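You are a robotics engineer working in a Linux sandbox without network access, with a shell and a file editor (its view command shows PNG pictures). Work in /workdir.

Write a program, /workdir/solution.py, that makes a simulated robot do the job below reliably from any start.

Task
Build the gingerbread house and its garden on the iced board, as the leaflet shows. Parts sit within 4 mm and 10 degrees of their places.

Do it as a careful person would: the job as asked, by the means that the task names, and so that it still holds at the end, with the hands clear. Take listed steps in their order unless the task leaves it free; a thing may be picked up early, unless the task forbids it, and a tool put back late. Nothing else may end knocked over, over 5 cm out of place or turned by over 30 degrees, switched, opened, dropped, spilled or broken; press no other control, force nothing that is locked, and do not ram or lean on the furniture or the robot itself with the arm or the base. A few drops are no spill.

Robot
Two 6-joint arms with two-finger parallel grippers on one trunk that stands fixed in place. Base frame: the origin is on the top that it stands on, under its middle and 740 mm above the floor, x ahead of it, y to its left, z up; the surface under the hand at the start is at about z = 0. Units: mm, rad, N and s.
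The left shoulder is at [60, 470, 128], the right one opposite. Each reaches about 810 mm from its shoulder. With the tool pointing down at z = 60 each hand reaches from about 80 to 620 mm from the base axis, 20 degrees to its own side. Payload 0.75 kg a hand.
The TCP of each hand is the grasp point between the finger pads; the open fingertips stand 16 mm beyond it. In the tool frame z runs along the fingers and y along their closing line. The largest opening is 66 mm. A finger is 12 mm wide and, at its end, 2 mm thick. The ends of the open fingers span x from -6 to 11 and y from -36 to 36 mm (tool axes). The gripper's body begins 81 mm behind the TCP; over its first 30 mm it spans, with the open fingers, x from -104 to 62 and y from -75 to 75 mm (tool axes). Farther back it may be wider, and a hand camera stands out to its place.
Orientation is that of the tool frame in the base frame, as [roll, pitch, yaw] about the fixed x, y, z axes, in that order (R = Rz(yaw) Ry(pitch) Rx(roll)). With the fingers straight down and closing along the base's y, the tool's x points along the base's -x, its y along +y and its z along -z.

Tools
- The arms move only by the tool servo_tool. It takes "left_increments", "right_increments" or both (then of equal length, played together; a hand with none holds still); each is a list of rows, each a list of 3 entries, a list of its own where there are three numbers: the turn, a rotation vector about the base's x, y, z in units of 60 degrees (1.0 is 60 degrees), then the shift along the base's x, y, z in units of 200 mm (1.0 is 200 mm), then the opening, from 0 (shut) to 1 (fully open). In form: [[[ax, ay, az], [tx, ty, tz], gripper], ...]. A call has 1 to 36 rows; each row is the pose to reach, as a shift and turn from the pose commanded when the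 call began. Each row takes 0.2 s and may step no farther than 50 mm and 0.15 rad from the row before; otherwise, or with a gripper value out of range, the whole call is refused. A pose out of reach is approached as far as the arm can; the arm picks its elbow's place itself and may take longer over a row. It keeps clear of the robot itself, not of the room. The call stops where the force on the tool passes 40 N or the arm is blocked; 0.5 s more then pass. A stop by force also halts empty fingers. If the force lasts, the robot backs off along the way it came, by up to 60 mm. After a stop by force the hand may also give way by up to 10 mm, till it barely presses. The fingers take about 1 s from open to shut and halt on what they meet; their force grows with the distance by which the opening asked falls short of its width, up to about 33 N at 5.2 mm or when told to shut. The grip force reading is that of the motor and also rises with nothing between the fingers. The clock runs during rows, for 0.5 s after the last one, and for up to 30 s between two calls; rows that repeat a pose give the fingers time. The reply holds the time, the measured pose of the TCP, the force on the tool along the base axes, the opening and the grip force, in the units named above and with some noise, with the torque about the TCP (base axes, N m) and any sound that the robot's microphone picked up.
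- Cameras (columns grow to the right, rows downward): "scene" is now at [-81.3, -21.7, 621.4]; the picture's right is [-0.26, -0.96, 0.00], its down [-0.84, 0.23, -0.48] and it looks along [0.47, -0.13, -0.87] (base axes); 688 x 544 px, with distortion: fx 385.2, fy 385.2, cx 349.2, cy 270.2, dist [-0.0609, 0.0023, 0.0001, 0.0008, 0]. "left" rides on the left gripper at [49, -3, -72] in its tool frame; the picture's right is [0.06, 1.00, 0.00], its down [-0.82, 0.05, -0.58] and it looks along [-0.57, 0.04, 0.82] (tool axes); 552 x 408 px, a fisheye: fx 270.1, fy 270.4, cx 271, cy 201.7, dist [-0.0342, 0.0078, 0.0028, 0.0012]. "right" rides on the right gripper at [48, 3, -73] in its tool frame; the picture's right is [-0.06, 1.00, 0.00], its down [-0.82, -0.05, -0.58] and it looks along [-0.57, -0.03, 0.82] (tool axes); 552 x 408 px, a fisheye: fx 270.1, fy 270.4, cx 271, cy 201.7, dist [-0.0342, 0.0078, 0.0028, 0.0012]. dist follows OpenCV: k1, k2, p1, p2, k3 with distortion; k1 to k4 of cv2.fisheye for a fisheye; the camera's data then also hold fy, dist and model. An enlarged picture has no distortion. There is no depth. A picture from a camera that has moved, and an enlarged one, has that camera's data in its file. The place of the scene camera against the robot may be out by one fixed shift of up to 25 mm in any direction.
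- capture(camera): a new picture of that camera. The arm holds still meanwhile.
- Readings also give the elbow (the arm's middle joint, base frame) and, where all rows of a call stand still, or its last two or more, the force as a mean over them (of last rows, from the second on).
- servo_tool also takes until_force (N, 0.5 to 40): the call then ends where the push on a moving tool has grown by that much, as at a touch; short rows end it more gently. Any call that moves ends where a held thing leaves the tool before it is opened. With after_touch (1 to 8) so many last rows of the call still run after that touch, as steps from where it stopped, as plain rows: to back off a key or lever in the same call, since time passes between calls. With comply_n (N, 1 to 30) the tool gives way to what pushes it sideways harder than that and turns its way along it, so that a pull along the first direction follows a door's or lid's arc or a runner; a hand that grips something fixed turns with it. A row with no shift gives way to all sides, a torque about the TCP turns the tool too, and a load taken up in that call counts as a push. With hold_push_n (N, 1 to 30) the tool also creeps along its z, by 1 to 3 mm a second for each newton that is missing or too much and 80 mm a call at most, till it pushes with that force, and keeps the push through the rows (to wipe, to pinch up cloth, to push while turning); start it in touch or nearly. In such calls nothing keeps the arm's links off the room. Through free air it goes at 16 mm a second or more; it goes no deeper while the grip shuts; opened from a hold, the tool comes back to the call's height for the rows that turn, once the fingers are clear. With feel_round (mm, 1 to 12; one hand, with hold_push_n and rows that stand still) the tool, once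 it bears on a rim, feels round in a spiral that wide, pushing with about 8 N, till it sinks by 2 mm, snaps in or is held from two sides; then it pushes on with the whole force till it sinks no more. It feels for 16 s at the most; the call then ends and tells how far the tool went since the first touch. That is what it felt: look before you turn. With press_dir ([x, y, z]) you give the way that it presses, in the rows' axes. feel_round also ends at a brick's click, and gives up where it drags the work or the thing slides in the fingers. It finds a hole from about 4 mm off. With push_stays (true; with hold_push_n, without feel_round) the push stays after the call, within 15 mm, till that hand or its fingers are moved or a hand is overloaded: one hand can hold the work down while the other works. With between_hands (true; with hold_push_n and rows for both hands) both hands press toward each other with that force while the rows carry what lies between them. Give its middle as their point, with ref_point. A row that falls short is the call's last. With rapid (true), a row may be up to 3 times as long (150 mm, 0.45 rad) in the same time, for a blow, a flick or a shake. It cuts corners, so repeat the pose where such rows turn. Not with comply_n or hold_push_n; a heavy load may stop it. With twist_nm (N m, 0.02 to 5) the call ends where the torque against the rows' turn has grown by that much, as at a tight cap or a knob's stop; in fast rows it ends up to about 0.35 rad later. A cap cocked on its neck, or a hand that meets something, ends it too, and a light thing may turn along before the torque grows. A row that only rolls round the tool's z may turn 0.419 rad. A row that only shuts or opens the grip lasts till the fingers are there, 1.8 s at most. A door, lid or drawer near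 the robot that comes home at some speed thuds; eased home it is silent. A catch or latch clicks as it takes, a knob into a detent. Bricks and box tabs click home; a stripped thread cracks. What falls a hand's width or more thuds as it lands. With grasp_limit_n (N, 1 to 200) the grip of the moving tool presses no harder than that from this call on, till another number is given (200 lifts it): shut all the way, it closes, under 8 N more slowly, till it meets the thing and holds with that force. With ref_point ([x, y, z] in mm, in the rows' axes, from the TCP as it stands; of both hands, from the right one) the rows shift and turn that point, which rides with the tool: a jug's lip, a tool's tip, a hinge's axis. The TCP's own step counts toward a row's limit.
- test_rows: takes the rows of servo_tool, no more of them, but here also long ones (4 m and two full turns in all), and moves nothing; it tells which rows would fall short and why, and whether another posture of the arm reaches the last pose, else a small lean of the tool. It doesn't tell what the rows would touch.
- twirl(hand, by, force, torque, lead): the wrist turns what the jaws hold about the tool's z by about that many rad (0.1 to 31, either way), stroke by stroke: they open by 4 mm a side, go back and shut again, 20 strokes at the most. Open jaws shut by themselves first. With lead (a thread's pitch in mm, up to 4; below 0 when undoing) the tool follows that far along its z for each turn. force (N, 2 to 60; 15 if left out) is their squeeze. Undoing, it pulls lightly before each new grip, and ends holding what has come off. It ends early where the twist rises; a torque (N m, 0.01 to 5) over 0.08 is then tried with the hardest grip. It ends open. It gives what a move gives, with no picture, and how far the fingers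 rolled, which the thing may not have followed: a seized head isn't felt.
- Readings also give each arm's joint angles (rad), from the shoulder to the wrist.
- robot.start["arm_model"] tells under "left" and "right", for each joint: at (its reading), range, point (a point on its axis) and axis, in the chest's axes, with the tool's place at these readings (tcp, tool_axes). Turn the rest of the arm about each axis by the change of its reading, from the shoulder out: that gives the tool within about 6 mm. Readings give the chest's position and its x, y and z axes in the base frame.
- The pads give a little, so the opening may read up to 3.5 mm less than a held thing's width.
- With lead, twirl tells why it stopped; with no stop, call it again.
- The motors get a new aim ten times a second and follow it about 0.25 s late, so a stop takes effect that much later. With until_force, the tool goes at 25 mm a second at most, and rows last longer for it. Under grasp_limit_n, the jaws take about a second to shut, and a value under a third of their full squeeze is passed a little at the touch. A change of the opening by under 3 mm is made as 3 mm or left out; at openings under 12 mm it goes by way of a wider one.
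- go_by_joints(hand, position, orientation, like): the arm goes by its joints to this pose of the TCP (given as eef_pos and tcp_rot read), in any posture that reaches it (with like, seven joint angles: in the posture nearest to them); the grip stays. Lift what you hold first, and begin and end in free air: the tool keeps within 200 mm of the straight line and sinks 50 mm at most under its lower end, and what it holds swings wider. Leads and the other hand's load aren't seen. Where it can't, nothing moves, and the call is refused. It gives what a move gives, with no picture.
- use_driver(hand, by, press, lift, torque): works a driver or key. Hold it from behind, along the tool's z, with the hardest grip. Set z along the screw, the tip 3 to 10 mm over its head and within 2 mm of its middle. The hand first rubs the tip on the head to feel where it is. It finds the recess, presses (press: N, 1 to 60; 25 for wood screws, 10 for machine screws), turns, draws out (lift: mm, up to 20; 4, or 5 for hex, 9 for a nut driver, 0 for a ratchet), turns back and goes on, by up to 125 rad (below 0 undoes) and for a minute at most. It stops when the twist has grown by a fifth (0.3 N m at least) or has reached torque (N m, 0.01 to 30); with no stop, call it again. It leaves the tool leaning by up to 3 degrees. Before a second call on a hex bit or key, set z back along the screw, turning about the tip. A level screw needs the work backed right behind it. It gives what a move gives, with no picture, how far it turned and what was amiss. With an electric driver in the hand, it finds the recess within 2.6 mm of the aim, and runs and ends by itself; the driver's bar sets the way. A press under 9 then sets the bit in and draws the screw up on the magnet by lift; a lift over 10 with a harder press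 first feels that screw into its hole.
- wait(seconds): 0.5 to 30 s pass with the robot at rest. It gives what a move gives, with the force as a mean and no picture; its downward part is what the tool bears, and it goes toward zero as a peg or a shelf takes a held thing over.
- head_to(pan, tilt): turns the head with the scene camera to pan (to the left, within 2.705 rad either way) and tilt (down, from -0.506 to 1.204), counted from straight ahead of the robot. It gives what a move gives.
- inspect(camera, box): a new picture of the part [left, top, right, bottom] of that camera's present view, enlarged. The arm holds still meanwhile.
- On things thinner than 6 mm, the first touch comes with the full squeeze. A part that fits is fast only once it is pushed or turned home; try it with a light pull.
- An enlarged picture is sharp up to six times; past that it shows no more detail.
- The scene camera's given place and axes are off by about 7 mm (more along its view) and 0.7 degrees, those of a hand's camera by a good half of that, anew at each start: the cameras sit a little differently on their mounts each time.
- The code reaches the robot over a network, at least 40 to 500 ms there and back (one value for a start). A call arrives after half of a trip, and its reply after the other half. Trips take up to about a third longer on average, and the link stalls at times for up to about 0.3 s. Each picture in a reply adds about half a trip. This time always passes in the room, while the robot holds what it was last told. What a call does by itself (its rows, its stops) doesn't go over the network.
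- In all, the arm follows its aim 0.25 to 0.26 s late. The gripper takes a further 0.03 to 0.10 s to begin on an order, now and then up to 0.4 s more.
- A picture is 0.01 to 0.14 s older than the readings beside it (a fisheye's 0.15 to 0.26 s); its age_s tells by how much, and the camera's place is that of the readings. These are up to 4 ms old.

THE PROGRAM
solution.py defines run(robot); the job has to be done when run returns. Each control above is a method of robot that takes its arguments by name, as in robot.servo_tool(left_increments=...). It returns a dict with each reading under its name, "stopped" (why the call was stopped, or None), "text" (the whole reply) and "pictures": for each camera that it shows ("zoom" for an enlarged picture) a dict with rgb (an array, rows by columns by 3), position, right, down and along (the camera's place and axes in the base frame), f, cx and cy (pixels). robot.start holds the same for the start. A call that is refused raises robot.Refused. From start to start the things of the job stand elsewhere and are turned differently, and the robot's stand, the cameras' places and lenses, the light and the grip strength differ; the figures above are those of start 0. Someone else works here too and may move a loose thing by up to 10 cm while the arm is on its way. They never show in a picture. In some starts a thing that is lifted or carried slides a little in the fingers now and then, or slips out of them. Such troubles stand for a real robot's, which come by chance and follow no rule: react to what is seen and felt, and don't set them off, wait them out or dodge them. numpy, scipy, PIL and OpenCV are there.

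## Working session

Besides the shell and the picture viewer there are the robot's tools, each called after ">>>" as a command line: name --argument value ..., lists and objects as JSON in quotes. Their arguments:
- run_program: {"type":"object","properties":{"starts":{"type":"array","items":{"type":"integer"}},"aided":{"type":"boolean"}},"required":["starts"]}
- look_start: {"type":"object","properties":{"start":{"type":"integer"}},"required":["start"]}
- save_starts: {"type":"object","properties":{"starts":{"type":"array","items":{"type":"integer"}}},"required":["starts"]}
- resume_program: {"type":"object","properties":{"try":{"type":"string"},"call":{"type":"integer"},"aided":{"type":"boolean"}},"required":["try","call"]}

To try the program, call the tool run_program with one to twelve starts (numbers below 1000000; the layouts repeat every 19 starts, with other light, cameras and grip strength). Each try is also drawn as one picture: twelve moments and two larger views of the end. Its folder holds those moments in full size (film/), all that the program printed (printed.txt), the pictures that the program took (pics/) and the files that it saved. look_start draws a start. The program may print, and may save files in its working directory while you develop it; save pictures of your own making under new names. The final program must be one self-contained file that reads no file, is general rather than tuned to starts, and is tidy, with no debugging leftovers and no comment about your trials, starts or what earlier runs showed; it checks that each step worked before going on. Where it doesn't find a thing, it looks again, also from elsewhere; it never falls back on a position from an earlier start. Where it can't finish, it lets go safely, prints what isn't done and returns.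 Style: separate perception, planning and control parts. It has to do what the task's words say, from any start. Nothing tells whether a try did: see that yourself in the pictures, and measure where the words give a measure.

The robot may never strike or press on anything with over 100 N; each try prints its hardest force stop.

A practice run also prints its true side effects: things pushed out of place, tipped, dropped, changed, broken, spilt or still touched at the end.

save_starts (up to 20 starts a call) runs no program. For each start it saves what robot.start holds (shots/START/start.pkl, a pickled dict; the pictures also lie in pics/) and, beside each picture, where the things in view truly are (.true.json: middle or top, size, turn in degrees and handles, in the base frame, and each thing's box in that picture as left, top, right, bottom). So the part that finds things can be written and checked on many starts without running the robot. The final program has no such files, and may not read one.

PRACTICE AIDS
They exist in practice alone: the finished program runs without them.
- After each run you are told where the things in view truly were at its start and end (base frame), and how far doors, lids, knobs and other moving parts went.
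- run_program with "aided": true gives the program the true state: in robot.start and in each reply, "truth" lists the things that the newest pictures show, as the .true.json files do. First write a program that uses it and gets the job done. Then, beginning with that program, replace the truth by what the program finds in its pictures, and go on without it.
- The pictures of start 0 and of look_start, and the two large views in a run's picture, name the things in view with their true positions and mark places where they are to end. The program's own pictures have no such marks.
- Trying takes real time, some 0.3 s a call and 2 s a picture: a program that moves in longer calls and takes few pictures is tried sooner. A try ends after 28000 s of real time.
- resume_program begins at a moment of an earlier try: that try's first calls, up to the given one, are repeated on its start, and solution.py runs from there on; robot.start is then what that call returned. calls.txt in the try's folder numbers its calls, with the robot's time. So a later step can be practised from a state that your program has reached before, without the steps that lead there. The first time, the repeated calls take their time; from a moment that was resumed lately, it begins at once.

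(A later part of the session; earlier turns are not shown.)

```bash
cd /workdir && for s in 4 0 7; do echo == $s; sed -n '/step window/,$p' runs/013_start$s/log.txt | grep -v "agreement\|confirm" | cut -c1-200 | head -42; done
```

```text
== 4
 122 c62 step window gable
 124 c63 plan window gable left seat 0.27 [-3.9   0.   94.76  0.    2.62  0.  ] 35
 129 c65   first [-3.68 -0.43  2.09 -0.28  0.35  0.03]
 129 c65 look window gable True [-3.68 -0.43  2.09 -0.28  0.35  0.03] corr [ 0.35 -0.11  1.32  0.06 -0.08 -0.01] #33 218/249
 131 c67 settle left [-0.05  0.47  0.39  0.03 -0.17 -0.23]
 133 c68 gripped window gable 5.00 6.80
 141 c72   first [ 3.42  0.37 -2.53  0.6  -0.05  0.35]
 141 c72 look window gable True [-0.58  0.14  1.05  0.08  0.31  0.12] corr [ 0.17 -0.74  0.38  0.03 -0.3   0.12] #34 104/159 617/726 | 431/512 581/922 45/47 0/4
 147 c75   first [ 0.86  0.21 -1.55 -0.17 -0.56 -0.38]
 148 c75 look window gable True [-0.68  0.35  0.8   0.07  0.39  0.16] corr [ 0.13 -0.72  0.36  0.05 -0.3   0.06] #35 77/165 582/697 | 433/486 490/726 45/47 2/6
 151 c78 settle left [ 0.35 -1.07 -0.49 -0.17 -0.14 -0.16]
 153 c79 lowered window gable [ 0.87  0.54  3.14 -0.08 -0.22  0.24]
     PRINT window gable: the window gable didn't go home
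 162 c82 step window gable
 162 c82 plan window gable left seat 0.28 [-7.05 -0.06 96.99  0.    2.62 -0.01] 35
 172 c85   first [ 1.85 -0.56  1.11  0.29 -0.29 -0.14]
 172 c85 look window gable True [-1.18  0.1   0.33  0.1   0.05  0.1 ] corr [-0.87 -0.2   0.58  0.14 -0.09  0.12] #36 98/162 590/698 | 435/515 592/918 43/48 5/5
 178 c88   first [-0.24 -0.45 -2.8  -0.55 -0.    0.08]
 178 c88 look window gable True [-0.72  0.12  1.96  0.05  0.44  0.21] corr [ 0.56 -0.93  1.03 -0.   -0.33  0.11] #37 78/145 583/686 | 416/473 495/713 43/44 1/6
 182 c91 settle left [-0.14 -1.9  -0.16 -0.29  0.3  -0.2 ]
 184 c92 lowered window gable [ 0.1  -0.77  0.97 -0.07 -0.24  0.08]
 189 c96   first [-0.09  0.8  -0.47  0.46  0.19 -0.01]
 189 c96 look window gable True [-0.04 -1.    1.07  0.17 -0.04 -0.03] corr [ 0.22 -1.22  0.01 -0.01 -0.17  0.15] #38 229/309 502/562 | 490/525 533/724 45/50 24/26
 189 c96 placed window gable [-0.1  -0.06  0.62  0.63  0.14 -0.06]
 195 c98 step left wall
 197 c99 plan left wall left seat 0.03 [ 0.7   0.   55.32  0.    2.97  0.  ] 30
 202 c101   first [-1.03 -1.81  1.41 -2.07  0.18  0.49]
 202 c101 look wall True [-1.03 -1.81  1.41 -2.07  0.18  0.49] corr [ 0.04  0.04  0.78 -0.02 -0.02  0.01] #40 117/143
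 204 c102 settle left [ 0.66  0.27  0.61  0.02 -0.01 -0.17]
 205 c103 gripped wall 4.80 6.80
 215 c107   first [ 1.6   0.45 -0.26  0.46 -0.07  1.27]
 215 c107 look wall True [ 1.6   0.45 -0.26  0.46 -0.07  1.27] corr [0. 0. 0. 0. 0. 0.] #41 59/138 | 50/65
 221 c110   first [ 5.43  0.01 -6.57 -0.18 -2.25 -0.49]
 222 c110 look wall True [ 0.83 -0.12 -0.95 -0.02 -0.27 -0.2 ] corr [ 0.04 -0.3   0.59  0.28 -0.14  0.1 ] #42 85/128 465/568 | 22/41 552/613 0/1 0/0
 224 c111 settle left [-0.15  0.05  0.05  0.08 -0.06  0.04]
 226 c112 lowered wall [-0.56  0.29 -1.53  0.12  0.34 -0.04]
 231 c116   first [ 1.61  0.56 -1.87  0.24 -3.47  0.05]
 231 c116 look wall True [ 1.77  0.16 -1.12  0.42 -2.07 -0.03] corr [-0.01 -0.08  0.21  0.26 -0.19 -0.03] #43 101/122 511/587 | 28/55 573/667 9/12 9/9
 231 c116 placed wall [ 3.51  0.72 -2.94  0.68 -5.52  0.02]
 237 c118 step right wall
 239 c119 plan right wall left seat 1.26 [-28.06   0.    53.89   0.     2.44   0.  ] 30
 244 c121   first [-0.16 -0.43  0.95 -0.21  0.37 -0.12]
== 0
 121 c63 step window gable
 123 c64 plan window gable left seat 0.28 [-9.1  -0.   91.76  3.03  0.    0.81] 35
 128 c66   first [-0.15 -0.42 -0.02 -0.22  0.12 -0.15]
 128 c66 look window gable True [-0.15 -0.42 -0.02 -0.22  0.12 -0.15] corr [ 0.03 -0.04 -0.02  0.01  0.    0.  ] #34 43/46
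 130 c67 settle left [ 0.34 -0.87  0.22  0.18 -0.19 -0.27]
 131 c68 gripped window gable 4.00 6.80
 141 c72   first [-0.16  1.06 -1.05  0.08 -0.34  0.04]
 141 c72 look window gable True [ 0.9  -0.17 -0.17 -0.17 -0.08 -0.04] corr [-0.57 -0.06 -0.03  0.29 -0.19  0.04] #35 42/84 332/505 | 238/306 392/407 0/0 0/8
 146 c75   first [-1.34  0.12 -1.92  0.16  0.18  0.02]
 146 c75 look window gable True [ 0.24  0.07  1.02  0.03 -0.15  0.03] corr [-0.19  0.67 -0.03  0.07 -0.16  0.03] #36 42/79 318/524 | 210/328 404/433 0/0 0/10
 149 c78 settle left [ 0.35 -0.42  2.58 -0.16  0.05  0.21]
 151 c79 lowered window gable [ 0.93 -0.09 -0.2  -0.15 -0.26  0.28]
 156 c83   first [ 1.31  0.27 -0.79  0.19 -0.16  0.29]
 156 c83 look window gable True [-0.04 -0.16  0.28  0.03  0.03 -0.  ] corr [-0.07  0.24  0.22  0.06 -0.23 -0.03] #37 54/94 370/518 | 343/441 428/438 0/0 9/15
 156 c83 placed window gable [ 1.23  0.15 -0.55  0.21 -0.12  0.32]
 162 c85 step left wall
 164 c86 plan left wall right seat 0.28 [ 9.1   0.   51.76 -0.   -2.62 -0.  ] 30
 170 c88   first [-0.25  0.65  0.15 -0.55  0.37  0.09]
 170 c88 look wall True [-0.25  0.65  0.15 -0.55  0.37  0.09] corr [-0.09 -0.22  0.1   0.02 -0.01  0.  ] #39 139/140
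 175 c92 settle right [-0.88 -0.86  2.01  0.08 -0.    0.13]
 176 c93 gripped wall 4.30 6.80
 186 c97   first [ 0.38 -2.64  1.63 -2.25  0.34 -0.28]
 186 c97 look wall True [ 0.38 -2.64  1.63 -2.25  0.34 -0.28] corr [0. 0. 0. 0. 0. 0.] #40 52/151 | 106/171
 192 c100   first [ 1.3  -0.03 -1.1  -1.11 -0.83  0.25]
 192 c100 look wall False [ 1.3  -0.03 -1.1  -1.11 -0.83  0.25] corr [0. 0. 0. 0. 0. 0.] #41 59/125 | 69/135
     PRINT left wall: the wall isn't seen in the fingers
 200 c102 step left wall
 200 c102 plan left wall right seat 0.27 [ 8.41  0.72 50.25  0.02 -2.62 -0.05] 30
 208 c105   first [ 1.81  0.53 -3.65  0.08  0.06 -0.57]
 208 c105 look wall True [ 1.81  0.53 -3.65  0.08  0.06 -0.57] corr [0. 0. 0. 0. 0. 0.] #42 46/137 | 112/181
 214 c108   first [-0.14 -0.5   0.35 -0.29  0.09  0.16]
 214 c108 look wall True [-0.14 -0.5   0.35 -0.29  0.09  0.16] corr [0. 0. 0. 0. 0. 0.] #43 32/120 | 74/127
 217 c111 settle right [-0.5  -0.67  0.87  0.05 -0.19 -0.17]
 219 c112 lowered wall [-0.89 -0.34  0.43 -0.2  -0.16  0.03]
 225 c116   first [-0.43 -1.36 -2.78 -2.17 -0.57  0.2 ]
 225 c116 look wall True [-0.43 -1.36 -2.78 -2.17 -0.57  0.2 ] corr [0. 0. 0. 0. 0. 0.] #44 42/135 | 87/108
 225 c116 placed wall [-0.43 -1.36 -2.78 -2.17 -0.57  0.2 ]
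 230 c118 step right wall
 231 c119 plan right wall right seat 0.73 [25.9  -0.   54.76 -3.03 -0.    0.81] 30
 238 c121   first [ 0.66  0.44 -0.07 -0.46 -0.48 -0.2 ]
 238 c121 look wall True [ 0.66  0.44 -0.07 -0.46 -0.48 -0.2 ] corr [-0.08  0.16 -0.05 -0.01 -0.02 -0.  ] #46 162/197
 242 c125 settle right [-0.41  0.72 -0.72 -0.22  0.06 -0.25]
== 7
 121 c64 step window gable
 123 c65 plan window gable left seat 0.12 [-7.27 -0.   93.19  3.09  0.    0.55] 35
 128 c67   first [ 0.28 -1.09 -0.16 -0.47 -0.34 -0.26]
 128 c67 look window gable True [ 0.28 -1.09 -0.16 -0.47 -0.34 -0.26] corr [ 0.04 -0.12 -0.1   0.02 -0.01  0.  ] #35 61/64
 130 c69 settle left [-0.17 -0.8  -0.1  -0.05  0.13  0.19]
 131 c70 gripped window gable 4.80 6.80
 139 c74   first [-0.82  1.25  0.25  0.63  0.55  0.23]
 139 c74 look window gable True [-0.34  0.12  0.72 -0.   -0.13 -0.07] corr [ 0.5   0.72  0.38  0.12 -0.14 -0.05] #36 75/129 431/469 | 379/452 674/950 7/7 43/46
 144 c77   first [ 0.94 -0.38 -1.17 -0.23 -0.09  0.  ]
 144 c77 look window gable True [ 0.07 -0.02  0.72 -0.08 -0.32  0.03] corr [ 0.32  0.42  0.53  0.11 -0.35  0.06] #37 81/129 413/462 | 334/436 608/781 7/8 42/46
 147 c80 settle left [ 0.92  0.4  -1.05 -0.27 -0.31  0.13]
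 149 c81 lowered window gable [-0.32  0.41  0.76  0.17  0.21 -0.45]
 154 c85   first [ 0.02  0.23  0.02  0.42 -0.07 -0.45]
 154 c85 look window gable True [-0.07  0.17 -0.07  0.09  0.01  0.02] corr [ 0.14  0.02  1.6   0.1  -0.32 -0.05] #38 96/104 500/542 | 416/450 645/794 22/23 38/45
 154 c85 placed window gable [ 0.01  0.39 -0.11  0.44 -0.05 -0.42]
 159 c87 step left wall
 161 c88 plan left wall left seat 0.00 [ 3.    0.   55.    0.    3.14  0.  ] 30
 165 c90   first [-0.67  0.17  0.17  1.    0.84  0.5 ]
 165 c90 look wall True [-0.67  0.17  0.17  1.    0.84  0.5 ] corr [-0.03  0.05  0.09  0.01 -0.01  0.01] #40 101/135
 167 c91 settle left [ 1.14 -0.34  0.76 -0.26 -0.07 -0.06]
 168 c92 gripped wall 4.80 6.80
 180 c96   first [-0.25 -0.97 -2.94 -1.04 -2.75  0.31]
 180 c96 look wall True [-1.37  0.63  0.36  0.68  0.37  0.16] corr [-0.63 -0.2   0.74  0.3   0.05 -0.36] #41 71/137 404/439 | 70/104 643/662 0/0 12/20
 186 c99   first [ 1.21  0.74 -1.28  0.65  0.85 -0.17]
 186 c99 look wall True [ 1.21  0.74 -1.28  0.65  0.85 -0.17] corr [0. 0. 0. 0. 0. 0.] #42 72/124 | 17/71
 187 c100 settle left [-0.55 -0.36 -1.4  -0.15 -0.11  0.11]
 189 c101 lowered wall [-0.9   0.63  1.83  0.15  0.14  0.24]
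 194 c105   first [-0.17  0.58 -0.34 -0.07  2.28  0.39]
 194 c105 look wall True [-0.46 -0.54 -1.61 -0.52 -1.   -0.03] corr [-0.27 -0.13  1.27  0.   -0.1  -0.01] #43 109/180 384/462 | 64/90 573/645 0/0 17/18
 194 c105 placed wall [-0.4   0.08 -1.9  -0.52  1.29  0.4 ]
 202 c108 step right wall
 204 c109 plan right wall left seat 0.70 [-31.1   -0.    51.76   3.03   0.     0.81] 30
 209 c111   first [-0.11 -0.35  0.13  0.03 -0.27 -0.05]
 209 c111 look wall True [-0.11 -0.35  0.13  0.03 -0.27 -0.05] corr [-0.01 -0.06  0.08  0.   -0.   -0.  ] #46 116/128
 210 c112 settle left [ 1.11 -0.74  0.63 -0.07  0.24 -0.18]
 211 c113 gripped wall 4.80 6.80
 231 c118   first [-0.84  0.12 -2.69 -0.32  0.71  0.43]
 231 c118 look wall False [-0.84  0.12 -2.69 -0.32  0.71  0.43] corr [0. 0. 0. 0. 0. 0.] #47 84/195 | 0/0
     PRINT right wall: the wall isn't seen in the fingers
 242 c121 step right wall
 243 c121 plan right wall left seat 0.70 [-31.1   -0.    51.76   3.03   0.     0.81] 30
 255 c125   first [-2.71  0.25 -6.76 -0.05  3.77  0.53]
```

```bash
cd /workdir && ls && wc -l src/*.py dev/*.py && cat build.sh && ls runs | tail -20
```

```text
build.sh
dev
mont.py
pics
runs
shots
show.py
solution.py
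src
start0
v
   133 src/00_head.py
   224 src/10_shapes.py
   140 src/20_kinematics.py
   291 src/30_vision.py
   308 src/35_search.py
   303 src/40_planning.py
    38 src/55_eye.py
   169 src/60_control.py
   266 src/70_job.py
    13 dev/an2.py
    29 dev/an3.py
    13 dev/an4.py
    21 dev/armdata.py
    24 dev/armfit.py
    23 dev/armfit2.py
    18 dev/cal_board.py
    28 dev/cal_finger.py
    40 dev/cal_parts.py
    57 dev/calib.py
    74 dev/devlog.py
    22 dev/fake.py
    23 dev/hyst.py
    32 dev/kin0.py
    30 dev/lib0.py
    21 dev/load.py
    11 dev/parked.py
    44 dev/probe.py
    84 dev/probe2.py
    54 dev/probe3.py
    20 dev/probe4.py
    31 dev/rect.py
    32 dev/survey.py
     6 dev/t1.py
    42 dev/t10.py
    23 dev/t11.py
    21 dev/t2.py
    11 dev/t3.py
    26 dev/t4.py
    19 dev/t5.py
    34 dev/t6.py
    11 dev/t7.py
    14 dev/t8.py
     8 dev/t9.py
    41 dev/world0.py
  2872 total
#!/bin/bash
# usage: build.sh final | build.sh "dict(...)" [extra.py]
cd /workdir
if [ "$1" = final ]; then cat src/[0-9]*.py | grep -v '^ *LOG(' > solution.py
else (cat src/[0-9]*.py dev/devlog.py $2; echo "DEV = ${1:-dict()}") > solution.py; fi
python -c "import solution"
009_start4
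009_start5
009_start6
009_start7
009_start8
009_start9
010_start10
010_start11
010_start12
010_start13
010_start14
010_start15
010_start16
010_start17
010_start18
011_start2
012_start4
013_start0
013_start4
013_start7
```

```bash
cd /workdir && cat src/00_head.py src/10_shapes.py src/20_kinematics.py
```

```text
"""Build the gingerbread house and its garden on the iced board.

The file has five parts: geometry and shapes, perception, planning, control, and the job itself.
Lengths are in mm and angles in rad. A pose is a 4 x 4 matrix, and a twist is a shift followed by a turn.
"""
import contextlib
import functools
import itertools
from collections import namedtuple

import cv2
import numpy as np
from scipy.spatial import ConvexHull
from scipy.spatial.transform import Rotation


# ======================================================================================================================
# Geometry
# ======================================================================================================================

DEG = np.pi / 180
UP = np.array([0.0, 0.0, 1.0])


def shift(x=0.0, y=0.0, z=0.0):
    pose = np.eye(4)
    pose[:3, 3] = x, y, z
    return pose


def turn(x=0.0, y=0.0, z=0.0):
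    """The pose of a rotation vector."""
    pose = np.eye(4)
    pose[:3, :3] = cv2.Rodrigues(np.array([x, y, z], float))[0]
    return pose


def from_twist(twist):
    return shift(*twist[:3]) @ turn(*twist[3:])


def to_twist(pose):
    return np.r_[pose[:3, 3], Rotation.from_matrix(pose[:3, :3]).as_rotvec()]


def inverse(pose):
    result = np.eye(4)
    result[:3, :3] = pose[:3, :3].T
    result[:3, 3] = -pose[:3, :3].T @ pose[:3, 3]
    return result


def between(start, end):
    """The twist, in the axes of start, that leads to end."""
    return to_twist(inverse(start) @ end)


def blend(start, end, share):
    return start @ from_twist(share * between(start, end))


def apply(pose, points):
    return np.asarray(points) @ pose[:3, :3].T + pose[:3, 3]


def unit(vectors):
    return vectors / np.maximum(np.linalg.norm(vectors, axis=-1, keepdims=True), 1e-9)


def yaw_of(pose):
    return np.arctan2(pose[1, 0], pose[0, 0])


def spread(shifts, turns):
    """The covariance of a twist from its standard deviations in mm and degrees."""
    return np.diag(np.r_[np.broadcast_to(shifts, 3), np.broadcast_to(turns, 3) * DEG] ** 2)


def carry_twist(pose):
    """The matrix that re-expresses a twist of a frame as one of the frame at the given pose in it."""
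    back = pose[:3, :3].T
    return np.block([[back, -back @ np.cross(np.eye(3), pose[:3, 3])], [np.zeros((3, 3)), back]])


class Shape:
    """A rigid thing as a union of coloured convex solids, each given by the points that span it."""

    def __init__(self, solids, trim=()):
        solids, self.bulk = [*solids, *trim], len(solids)
        self.points = np.concatenate([points for points, _ in solids])
        self.colours = np.array([colour for _, colour in solids])
        self.centres = np.array([points.mean(0) for points, _ in solids])
        self.radii = np.array([np.linalg.norm(points - points.mean(0), axis=1).max() for points, _ in solids])
        self.planes, edges, first = [], [], 0
        for index, (points, _) in enumerate(solids):
            hull = ConvexHull(points)
            self.planes.append(np.unique(hull.equations.round(4), axis=0))
            for face, corner in itertools.product(range(len(hull.simplices)), range(3)):
                other = hull.neighbors[face, corner]
                if other > face and hull.equations[face, :3] @ hull.equations[other, :3] < 0.9999:
                    a, b = np.delete(hull.simplices[face], corner)
                    cuts = int(np.linalg.norm(points[a] - points[b]) / 8) + 1
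                    edges += [(index, first + a, first + b, k / cuts, (k + 1) / cuts,
                               *hull.equations[face], *hull.equations[other]) for k in range(cuts)]
            first += len(points)
        edges = np.array(edges)
        self.edge_solid, self.edge_points = edges[:, 0].astype(int), edges[:, 1:3].astype(int)
        self.edge_span, self.edge_faces = edges[:, 3:5], edges[:, 5:].reshape(-1, 2, 4)
        self.low, self.high = self.points.min(0), self.points.max(0)
        self.centre, self.radius = (self.low + self.high) / 2, np.linalg.norm(self.high - self.low) / 2

    def along_edges(self, edges, shares):
        a, b = self.points[self.edge_points[edges, 0]], self.points[self.edge_points[edges, 1]]
        return a + (b - a) * shares[:, None]

    def cast(self, eye, rays, trim=True):
        """The distance along each unit ray to the first solid that it meets, and that solid's colour."""
        depths, colours = np.full(len(rays), np.inf), np.full(len(rays), -1)
        offsets = self.centres - eye
        near = (offsets ** 2).sum(1)[:, None] - np.maximum(offsets @ rays.T, 0) ** 2 < self.radii[:, None] ** 2
        for index in np.flatnonzero(near.any(1)[:None if trim else self.bulk]):
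            chosen, planes = np.flatnonzero(near[index]), self.planes[index]
            slopes = rays[chosen] @ planes[:, :3].T + 1e-12
            crossings = -(planes[:, :3] @ eye + planes[:, 3]) / slopes
            enter = np.where(slopes < 0, crossings, -np.inf).max(1)
            leave = np.where(slopes > 0, crossings, np.inf).min(1)
            hit = (enter < leave) & (enter > 0) & (enter < depths[chosen])
            depths[chosen[hit]], colours[chosen[hit]] = enter[hit], self.colours[index]
        return depths, colours

    def clearance(self, points):
        """How far each point lies outside the solids, the trim left out."""
        return np.min([(points @ planes[:, :3].T + planes[:, 3]).max(1) for planes in self.planes[:self.bulk]], axis=0)


# ======================================================================================================================
# Shapes of the things. Each stands on its origin, with x along its width, y to its back and z up.
# ======================================================================================================================

WHITE, BLUE, BROWN, WOOD, RED, YELLOW, GREEN, BLACK, CRIMSON, MARBLE = range(10)
THICKNESS = 6.8
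SIDES = (-1, 1)


def box(xs, ys, zs, colour):
    return np.array(list(itertools.product(xs, ys, zs)), float), colour


def rounded_box(xs, ys, zs, radius, colour):
    middle = np.mean([xs, ys, zs], axis=1)
    half = np.maximum(np.ptp([xs, ys, zs], axis=1) / 2 - radius, 0.01)
    corner = unit(np.array([[2, 0, 0], [0, 2, 0], [0, 0, 2], [1, 1, 0], [1, 0, 1], [0, 1, 1], [1, 1, 1]], float))
    signs = np.array(list(itertools.product(SIDES, repeat=3)))
    return (middle + signs[:, None] * (half + radius * corner)).reshape(-1, 3), colour


def turned(profile, colour):
    """A solid of revolution from (radius, z) pairs."""
    angles = np.arange(20) * np.pi / 10
    return np.array([(r * np.cos(a), r * np.sin(a), z) for r, z in profile for a in angles]), colour


def slab(outline, colour, ys):
    return np.array([(x, y, z) for x, z in outline for y in ys], float), colour


def mirror(outline):
    return [(-x, z) for x, z in outline]


def biscuit(middles=(), pairs=()):
    """An upright biscuit from the right halves of convex outlines on its middle line and from paired outlines."""
    outlines = [half + mirror(half) for half in middles] + list(pairs) + [mirror(outline) for outline in pairs]
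    return [slab(outline, BROWN, np.multiply(SIDES, THICKNESS / 2)) for outline in outlines]


def stroke(start, end, width):
    start, end = np.array(start, float), np.array(end, float)
    across = unit(end - start)[::-1] * (-width / 2, width / 2)
    return [start + across, end + across, end - across, start - across]


def icing(outlines, colour=WHITE):
    """Icing on both faces of an upright biscuit, mirrored where it lies beside the middle line."""
    outlines = [*outlines, *(mirror(outline) for outline in outlines if min(x for x, _ in outline) > -3)]
    return [slab(outline, colour, side * (THICKNESS / 2 + np.array([0, 0.8])))
            for outline in outlines for side in SIDES]


def square(x, z, size):
    return [(x + i * size / 2, z + j * size / 2) for i, j in itertools.product(SIDES, SIDES)]


def ring(x, y, z, radius, tube):
    angles, section = np.arange(17) * np.pi / 8, np.arange(8) * np.pi / 4
    radii = radius + tube * np.cos(section)
    loops = [np.c_[x + radii * np.cos(a), y + radii * np.sin(a), z + tube * np.sin(section)] for a in angles]
    return [(np.r_[a, b], WHITE) for a, b in zip(loops, loops[1:])]


def board_layout():
    """The middles of the seats on the board."""
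    return dict(top=13.3, house=50.0, wall=43.5, gable=43.5, tree=(101.0, 50.0), man=(-88.0, -42.0),
                fence=(88.0, -94.0), snowman=(88.0, -42.0), path=(26.0, -26.0, 33.0))


def board_solids():
    seats = board_layout()
    top, house, wall, gable = (seats[name] for name in ("top", "house", "wall", "gable"))
    width, beside = 6.3, 7.2

    def bead(x, y, length, lengthwise):
        half = np.array([length, width])[::1 if lengthwise else -1] / 2
        return rounded_box((x - half[0], x + half[0]), (y - half[1], y + half[1]), (top - 0.7, top + 8.7), 2.5, WHITE)

    def socket(x, y, length):
        return [solid for side in SIDES for solid in (bead(x, y + side * beside, length, True),
                                                      bead(x + side * (length / 2 + 2.9), y, 16.4, False))]

    beads = socket(*seats["man"], 38.5)
    rings = ring(*seats["snowman"], top + 2.2, 16.2, 2.5)
    for side in SIDES:
        beads += socket(side * seats["tree"][0], seats["tree"][1], 26.5)
        beads += socket(side * seats["fence"][0], seats["fence"][1], 60.4)
        for end in SIDES:
            beads += [bead(side * 33.6, house + end * (gable + beside), 37.0, True),
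                      bead(side * 25.6, house + end * (gable - beside), 21.0, True),
                      bead(side * 54.2, house + end * gable, 11.8, False),
                      bead(side * wall + end * beside, house, 59.9, False)]
        x, y, pitch = seats["path"]
        for row in range(3):
            rings += ring(side * x, y - row * pitch, top + 2.2, 12.7, 2.6)
    glaze = box(np.multiply(SIDES, 129.0), np.multiply(SIDES, 112.0), (top - 1, top), BLUE)
    return [rounded_box((-132, 132), (-115, 115), (0.7, top - 0.8), 1.4, CRIMSON), glaze, *beads], rings


def gable_solids(door):
    apex, foot, shoulder, eave, notch = (0, 103.8), (49.9, 0), (49.9, 34.4), (67.7, 43.8), (64.5, 49.4)
    hook = [eave, (73.8, 51.0), (69.3, 54.3), notch]
    lines = [stroke((0, 96.8), (57.6, 48.2), 1.5)]
    if not door:
        return (biscuit([[foot, shoulder], [shoulder, eave, notch, apex]], [hook]),
                icing(lines + [square(20.1, 32.1, 19.8)]))
    half, spring = 13.1, 38.6
    arch = [(np.cos(a), np.sin(a)) for a in np.arange(4) * np.pi / 6]
    inner = [(half * c, spring + half * s) for c, s in arch]
    piping = [((half + 3.4) * c, spring + (half + 2.3) * s) for c, s in arch]
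    slope = [(x, apex[1] + (notch[1] - apex[1]) * x / notch[0]) for x, _ in inner]
    pairs = [hook, [(half, 0), foot, shoulder, inner[0]], [inner[0], shoulder, eave, notch, slope[0]]]
    pairs += [inner[k:k + 2] + slope[k:k + 2] for k in range(3)]
    lines += [stroke(a, b, 1.8) for a, b in zip([(piping[0][0], 10.9)] + piping, piping)]
    return biscuit(pairs=pairs), icing(lines + [square(0, 72.5, 17.6)])


def wall_solids():
    half = 38.3
    return biscuit([[(half, 0), (half, 59.6)]]), icing([square(17.0, 30.3, 19.6)])


def tree_solids():
    trunk, low, middle, high = 12.0, 14.3, 34.3, 54.4
    tiers = [[(trunk, 0), (trunk, low)], [(24.6, low), (10.7, middle)], [(19.7, middle), (8.8, high)],
             [(13.7, high), (0, 79.6)]]
    garlands = [((0, 18.1), (18.0, 21.1)), ((0, 26.2), (10.9, 29.1)), ((0, 38.2), (13.9, 41.1)),
                ((0, 46.2), (7.9, 49.1)), ((0, 58.2), (8.9, 61.1))]
    return biscuit(tiers), icing([stroke(a, b, 1.3) for a, b in garlands], GREEN)


def man_solids():
    waist, chest, arm, reach, head = (11.0, 27.5), 47.7, 41.0, 19.0, 57.0
    quarter = [(np.cos(a), np.sin(a)) for a in np.arange(-3, 4) * np.pi / 6]
    middles = [[(0, 17.0), waist, (waist[0], chest)], [(reach + 5.5 * c, arm + 5.2 * s) for c, s in quarter],
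               [(11.5 * c, head + 11.6 * s) for c, s in quarter]]
    leg = [(3.1, 0), (17.9, 0), waist, (0, 18.3)]
    return biscuit(middles, [leg]), icing([stroke((19.1, arm - 3.9), (19.0, arm + 4.0), 1.9)])


def fence_solids():
    half, rail, shoulder, top, pitch, width = 28.9, 18.9, 31.6, 36.9, 16.0, 4.9
    xs = (pitch / 2, pitch * 3 / 2)
    pickets = [[(x - width, rail), (x + width, rail), (x + width, shoulder), (x, top), (x - width, shoulder)]
               for x in xs]
    lines = [stroke((x, 11.9), (x, 31.9), 1.9) for x in xs] + [stroke((0, 16.0), (27.0, 16.0), 1.6)]
    return biscuit([[(half, 0), (half, rail)]], pickets), icing(lines)


def roof_solids():
    thick = 5.4
    knob = turned([(8.9, thick), (9.0, 15.6), (8.6, 17.1), (5.0, 20.0)], RED)
    lattice, pitch, across, along = [], 22.0, 31.0, 55.1
    for side, row in itertools.product(SIDES, range(-3, 4)):
        xs = max(-across, -along - row * pitch), min(across, along - row * pitch)
        line = stroke(*[(side * x, x + row * pitch) for x in xs], 1.7)
        lattice.append((np.array([(x, y, thick + z) for x, y in line for z in (0, 0.8)]), WHITE))
    return [box(np.multiply(SIDES, 40.9), np.multiply(SIDES, 58.9), (0, thick), BROWN), knob], lattice


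def chimney_solids():
    half, deep, notch, top = 15.7, 10.9, 11.3, 34.5
    leg = [(half, 0), (half, top), (0, top), (0, notch)]
    cap = rounded_box(np.multiply(SIDES, 16.8), np.multiply(SIDES, 11.9), (top, 40.0), 2, WHITE)
    return [slab(leg, BROWN, (-deep, deep)), slab(mirror(leg), BROWN, (-deep, deep)), cap], []


def snowman_solids():
    neck, brim = 21.0, 36.0
    return [turned([(10.0, 0), (12.5, 3.1), (12.5, 15.4), (9.0, neck)], WHITE),
            turned([(10.2, neck), (10.4, 24.1)], RED), turned([(9.1, neck), (10.5, brim)], WHITE),
            turned([(10.4, brim), (10.5, 38.4)], BLACK), turned([(6.2, brim), (6.5, 47.2)], BLACK)], []


def gumdrop_solids(colour):
    return [turned([(8.9, 0), (8.6, 9.4), (7.9, 11.7), (6.5, 14.9), (3.0, 16.6)], colour)], []


def rack_layout():
    """The height of a rack's grooves, and their spacing."""
    return 9.2, 42.0


def rack_solids(grooves):
    floor, pitch = rack_layout()
    xs = np.multiply(SIDES, 54.7 if grooves == 4 else 33.8)
    ys = (np.arange(grooves) - (grooves - 1) / 2) * pitch
    base = box(xs, (ys[0] - 13.7, ys[-1] + 13.3), (0, floor), WOOD)
    return [base] + [box(xs, (y + side * 4.9, y + side * 12.1), (floor, 19.0), WOOD) for y in ys for side in SIDES], []


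def finger_solids(side):
    """A finger in the tool's axes, with its pad on the plane y = 0."""
    sections = [(16, -1.8, 8.1, 0, 1.7), (-45, -24.1, 20.1, 6.1, 28.6)]
    return [(np.array([(x, side * y, z) for z, *sizes in sections for x in sizes[:2] for y in sizes[2:]]), BLACK)], []


def hand_boxes():
    """The gripper behind its fingers, in the tool's axes: rail, wrist, and the two cameras."""
    return [((-30, 30), (-75, 75), (-105, -81)), ((-36, 36), (-38, 38), (-235, -105)),
            ((-104, -30), (-22, 22), (-135, -81)), ((30, 62), (-20, 20), (-100, -66))]


def hand_solids():
    knuckles = (-30, 30), (-42, 42), (-81, -45)
    return [box(*sizes, BLACK) for sizes in [knuckles, *hand_boxes()]], []


def column_solids(radius, height):
    return [turned([(radius, 0), (radius, height)], BLACK)], []


SHAPES = {name: Shape(*solids) for name, solids in {
    "board": board_solids(), "house rack": rack_solids(4), "garden rack": rack_solids(5),
    "window gable": gable_solids(False), "door gable": gable_solids(True), "wall": wall_solids(),
    "tree": tree_solids(), "man": man_solids(), "fence": fence_solids(), "roof": roof_solids(),
    "chimney": chimney_solids(), "snowman": snowman_solids(), "red gumdrop": gumdrop_solids(RED),
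    "yellow gumdrop": gumdrop_solids(YELLOW), "green gumdrop": gumdrop_solids(GREEN),
    "finger -1": finger_solids(-1), "finger 1": finger_solids(1), "hand": hand_solids(),
    "pedestal": column_solids(115, 175), "mast": column_solids(45, 600)}.items()}


# ======================================================================================================================
# The arm's kinematics. Joints: waist, shoulder, elbow, forearm roll, wrist pitch, wrist roll.
# ======================================================================================================================

UPPER_ARM, FOREARM, TOOL = np.array([59.55, 0.0, 300.0]), 300.0, 199.85
JOINT_LOW = np.array([-1.33, -1.7, 0.50, -2.9, 0.25, -2.95])
JOINT_HIGH = np.array([1.13, 1.15, 3.0, 2.9, 2.1, 2.95])
TOOL_DOWN = turn(y=np.pi)


def about(axis, angles):
    """Rotation matrices about y (axis 1) or z (axis 2)."""
    i, j = (axis + 1) % 3, (axis + 2) % 3
    matrices = np.zeros((*np.shape(angles), 3, 3))
    matrices[..., axis, axis] = 1
    matrices[..., i, i] = matrices[..., j, j] = np.cos(angles)
    matrices[..., j, i] = np.sin(angles)
    matrices[..., i, j] = -np.sin(angles)
    return matrices


class Linkage:
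    """The nominal arm. Its methods take one set of joint angles or one pose, or an array of them."""

    def __init__(self, shoulder):
        self.shoulder, self.low, self.high = np.array(shoulder, float), JOINT_LOW.copy(), JOINT_HIGH.copy()
        if self.shoulder[1] < 0:
            self.low[0], self.high[0] = -JOINT_HIGH[0], -JOINT_LOW[0]

    def room(self, joints):
        """How far the joint that is nearest to a limit is from it; below zero the pose is out of reach."""
        return np.minimum(joints - self.low, self.high - joints).min(-1)

    def links(self, joints):
        """The joints' axes, the elbow, the wrist and the tool's pose."""
        waist = about(2, joints[..., 0])
        upper = waist @ about(1, joints[..., 1])
        fore = upper @ about(1, joints[..., 2])
        rolled = fore @ about(2, joints[..., 3])
        tool = np.zeros((*joints.shape[:-1], 4, 4))
        tool[..., :3, :3] = rolled @ about(1, joints[..., 4]) @ about(2, joints[..., 5])
        elbow = self.shoulder + upper @ UPPER_ARM
        wrist = elbow + FOREARM * fore[..., 2]
        tool[..., :3, 3], tool[..., 3, 3] = wrist + TOOL * tool[..., :3, 2], 1
        axes = np.stack([waist[..., 2], upper[..., 1], fore[..., 1], fore[..., 2], rolled[..., 1], tool[..., :3, 2]], -2)
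        return axes, elbow, wrist, tool

    def tool(self, joints):
        return self.links(joints)[3]

    def jacobian(self, joints):
        """The tool's twist, in its own axes, for each joint's turn."""
        axes, elbow, wrist, tool = self.links(joints)
        levers = tool[:3, 3] - np.array([self.shoulder, self.shoulder, elbow, wrist, wrist, wrist])
        return np.c_[np.cross(axes, levers) @ tool[:3, :3], axes @ tool[:3, :3]].T

    def loads(self, joints):
        """The weight that each joint bears, as a share of the most that it can come to."""
        axes, elbow, wrist, tool = self.links(joints)
        hand = 0.85 * (70 * tool[..., :3, 2] - 8 * tool[..., :3, 0])
        fore = hand + 1.275 * (wrist - elbow)
        whole = fore + 2.23 * (elbow - self.shoulder)
        moments = np.stack([whole, whole, fore, hand, hand, hand], -2)
        return (moments[..., 0] * axes[..., 1] - moments[..., 1] * axes[..., 0]) / [1, 1100, 440, 60, 60, 60]

    def joints(self, tool):
        """The joint angles for a tool pose, with the elbow up and the wrist pitched forward."""
        reach = tool[..., :3, 3] - TOOL * tool[..., :3, 2] - self.shoulder
        upper, lean = np.linalg.norm(UPPER_ARM), np.arctan2(UPPER_ARM[0], UPPER_ARM[2])
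        bend = np.arccos(np.clip(((reach ** 2).sum(-1) - upper ** 2 - FOREARM ** 2) / (2 * upper * FOREARM), -1, 1))
        waist = np.arctan2(reach[..., 1], reach[..., 0])
        shoulder = (np.arctan2(np.hypot(reach[..., 0], reach[..., 1]), reach[..., 2]) - lean
                    - np.arctan2(FOREARM * np.sin(bend), upper + FOREARM * np.cos(bend)))
        rest = about(1, -shoulder - bend - lean) @ about(2, -waist) @ tool[..., :3, :3]
        return np.stack([waist, shoulder, bend + lean, np.arctan2(rest[..., 1, 2], rest[..., 0, 2]),
                         np.arccos(np.clip(rest[..., 2, 2], -1, 1)), np.arctan2(rest[..., 2, 1], -rest[..., 2, 0])], -1)

    def raised(self, joints, heights):
        """The joint angles with the tool higher by each height, drawn in or tilted where the joints' limits ask it."""
        tool, farthest = self.tool(joints), 590.0
        reach = tool[:3, 3] - TOOL * tool[:3, 2] - self.shoulder
        outward = np.hypot(*reach[:2])
        possible = np.sqrt(np.maximum(max(farthest, np.linalg.norm(reach)) ** 2 - (reach[2] + heights) ** 2, 0))
        steps = np.c_[np.outer(np.minimum(possible / outward - 1, 0), reach[:2]), heights]
        raised = self.joints(np.array([shift(*step) for step in steps]) @ tool)
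        raised[:, 5] = np.unwrap(raised[:, 5])
        return np.clip(raised, np.minimum(self.low + 0.02, joints), np.maximum(self.high - 0.02, joints))


class ArmModel:
    """Where the tool truly is at given readings: the nominal arm, with errors that are learnt from pictures.

    The errors are the joints' offsets, their sag under load, and a twist of the arm's foot about the shoulder.
    """

    DOUBTS = np.r_[[2.5 * DEG] * 6, [0.4 * DEG] * 5, 1.2 * DEG, 30, 30, 2, 0.6 * DEG, 0.6 * DEG, 3 * DEG]
    SIGHTING_NOISE = spread(0.3, 0.12)

    def __init__(self, shoulder):
        self.linkage, self.sightings = Linkage(shoulder), []
        self.errors, self.covariance = np.zeros(18), np.diag(self.DOUBTS ** 2)

    @property
    def foot(self):
        return shift(*self.linkage.shoulder) @ from_twist(self.errors[12:]) @ shift(*-self.linkage.shoulder)

    def bend(self, joints):
        return self.errors[:6] + self.errors[6:12] * self.linkage.loads(joints)

    def tool(self, joints):
        return self.foot @ self.linkage.tool(joints + self.bend(joints))

    def joints(self, tool):
        bent = self.linkage.joints(inverse(self.foot) @ tool)
        return bent - self.bend(bent)

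    def slopes(self, joints):
        jacobian = self.linkage.jacobian(joints + self.bend(joints))
        reach = shift(*-self.linkage.shoulder) @ self.linkage.tool(joints)
        return np.c_[jacobian, jacobian * self.linkage.loads(joints), carry_twist(reach)]

    def doubt(self, joints):
        slopes = self.slopes(joints)
        return slopes @ self.covariance @ slopes.T + self.SIGHTING_NOISE

    def learn(self, joints, tool, doubt):
        """Take in that the tool was seen at this pose. Gives the sighting's misfit in standard deviations."""
        self.sightings.append((joints, tool, np.linalg.inv(doubt + self.SIGHTING_NOISE)))
        for _ in range(4):
            weight = np.diag(self.DOUBTS ** -2)
            pull = -weight @ self.errors
            for joints, tool, sureness in self.sightings:
                slopes, error = self.slopes(joints), between(self.tool(joints), tool)
                weight = weight + slopes.T @ sureness @ slopes
                pull = pull + slopes.T @ sureness @ error
            self.covariance = np.linalg.inv(weight)
            self.errors = self.errors + self.covariance @ pull
        return np.sqrt(error @ sureness @ error / 6)
```

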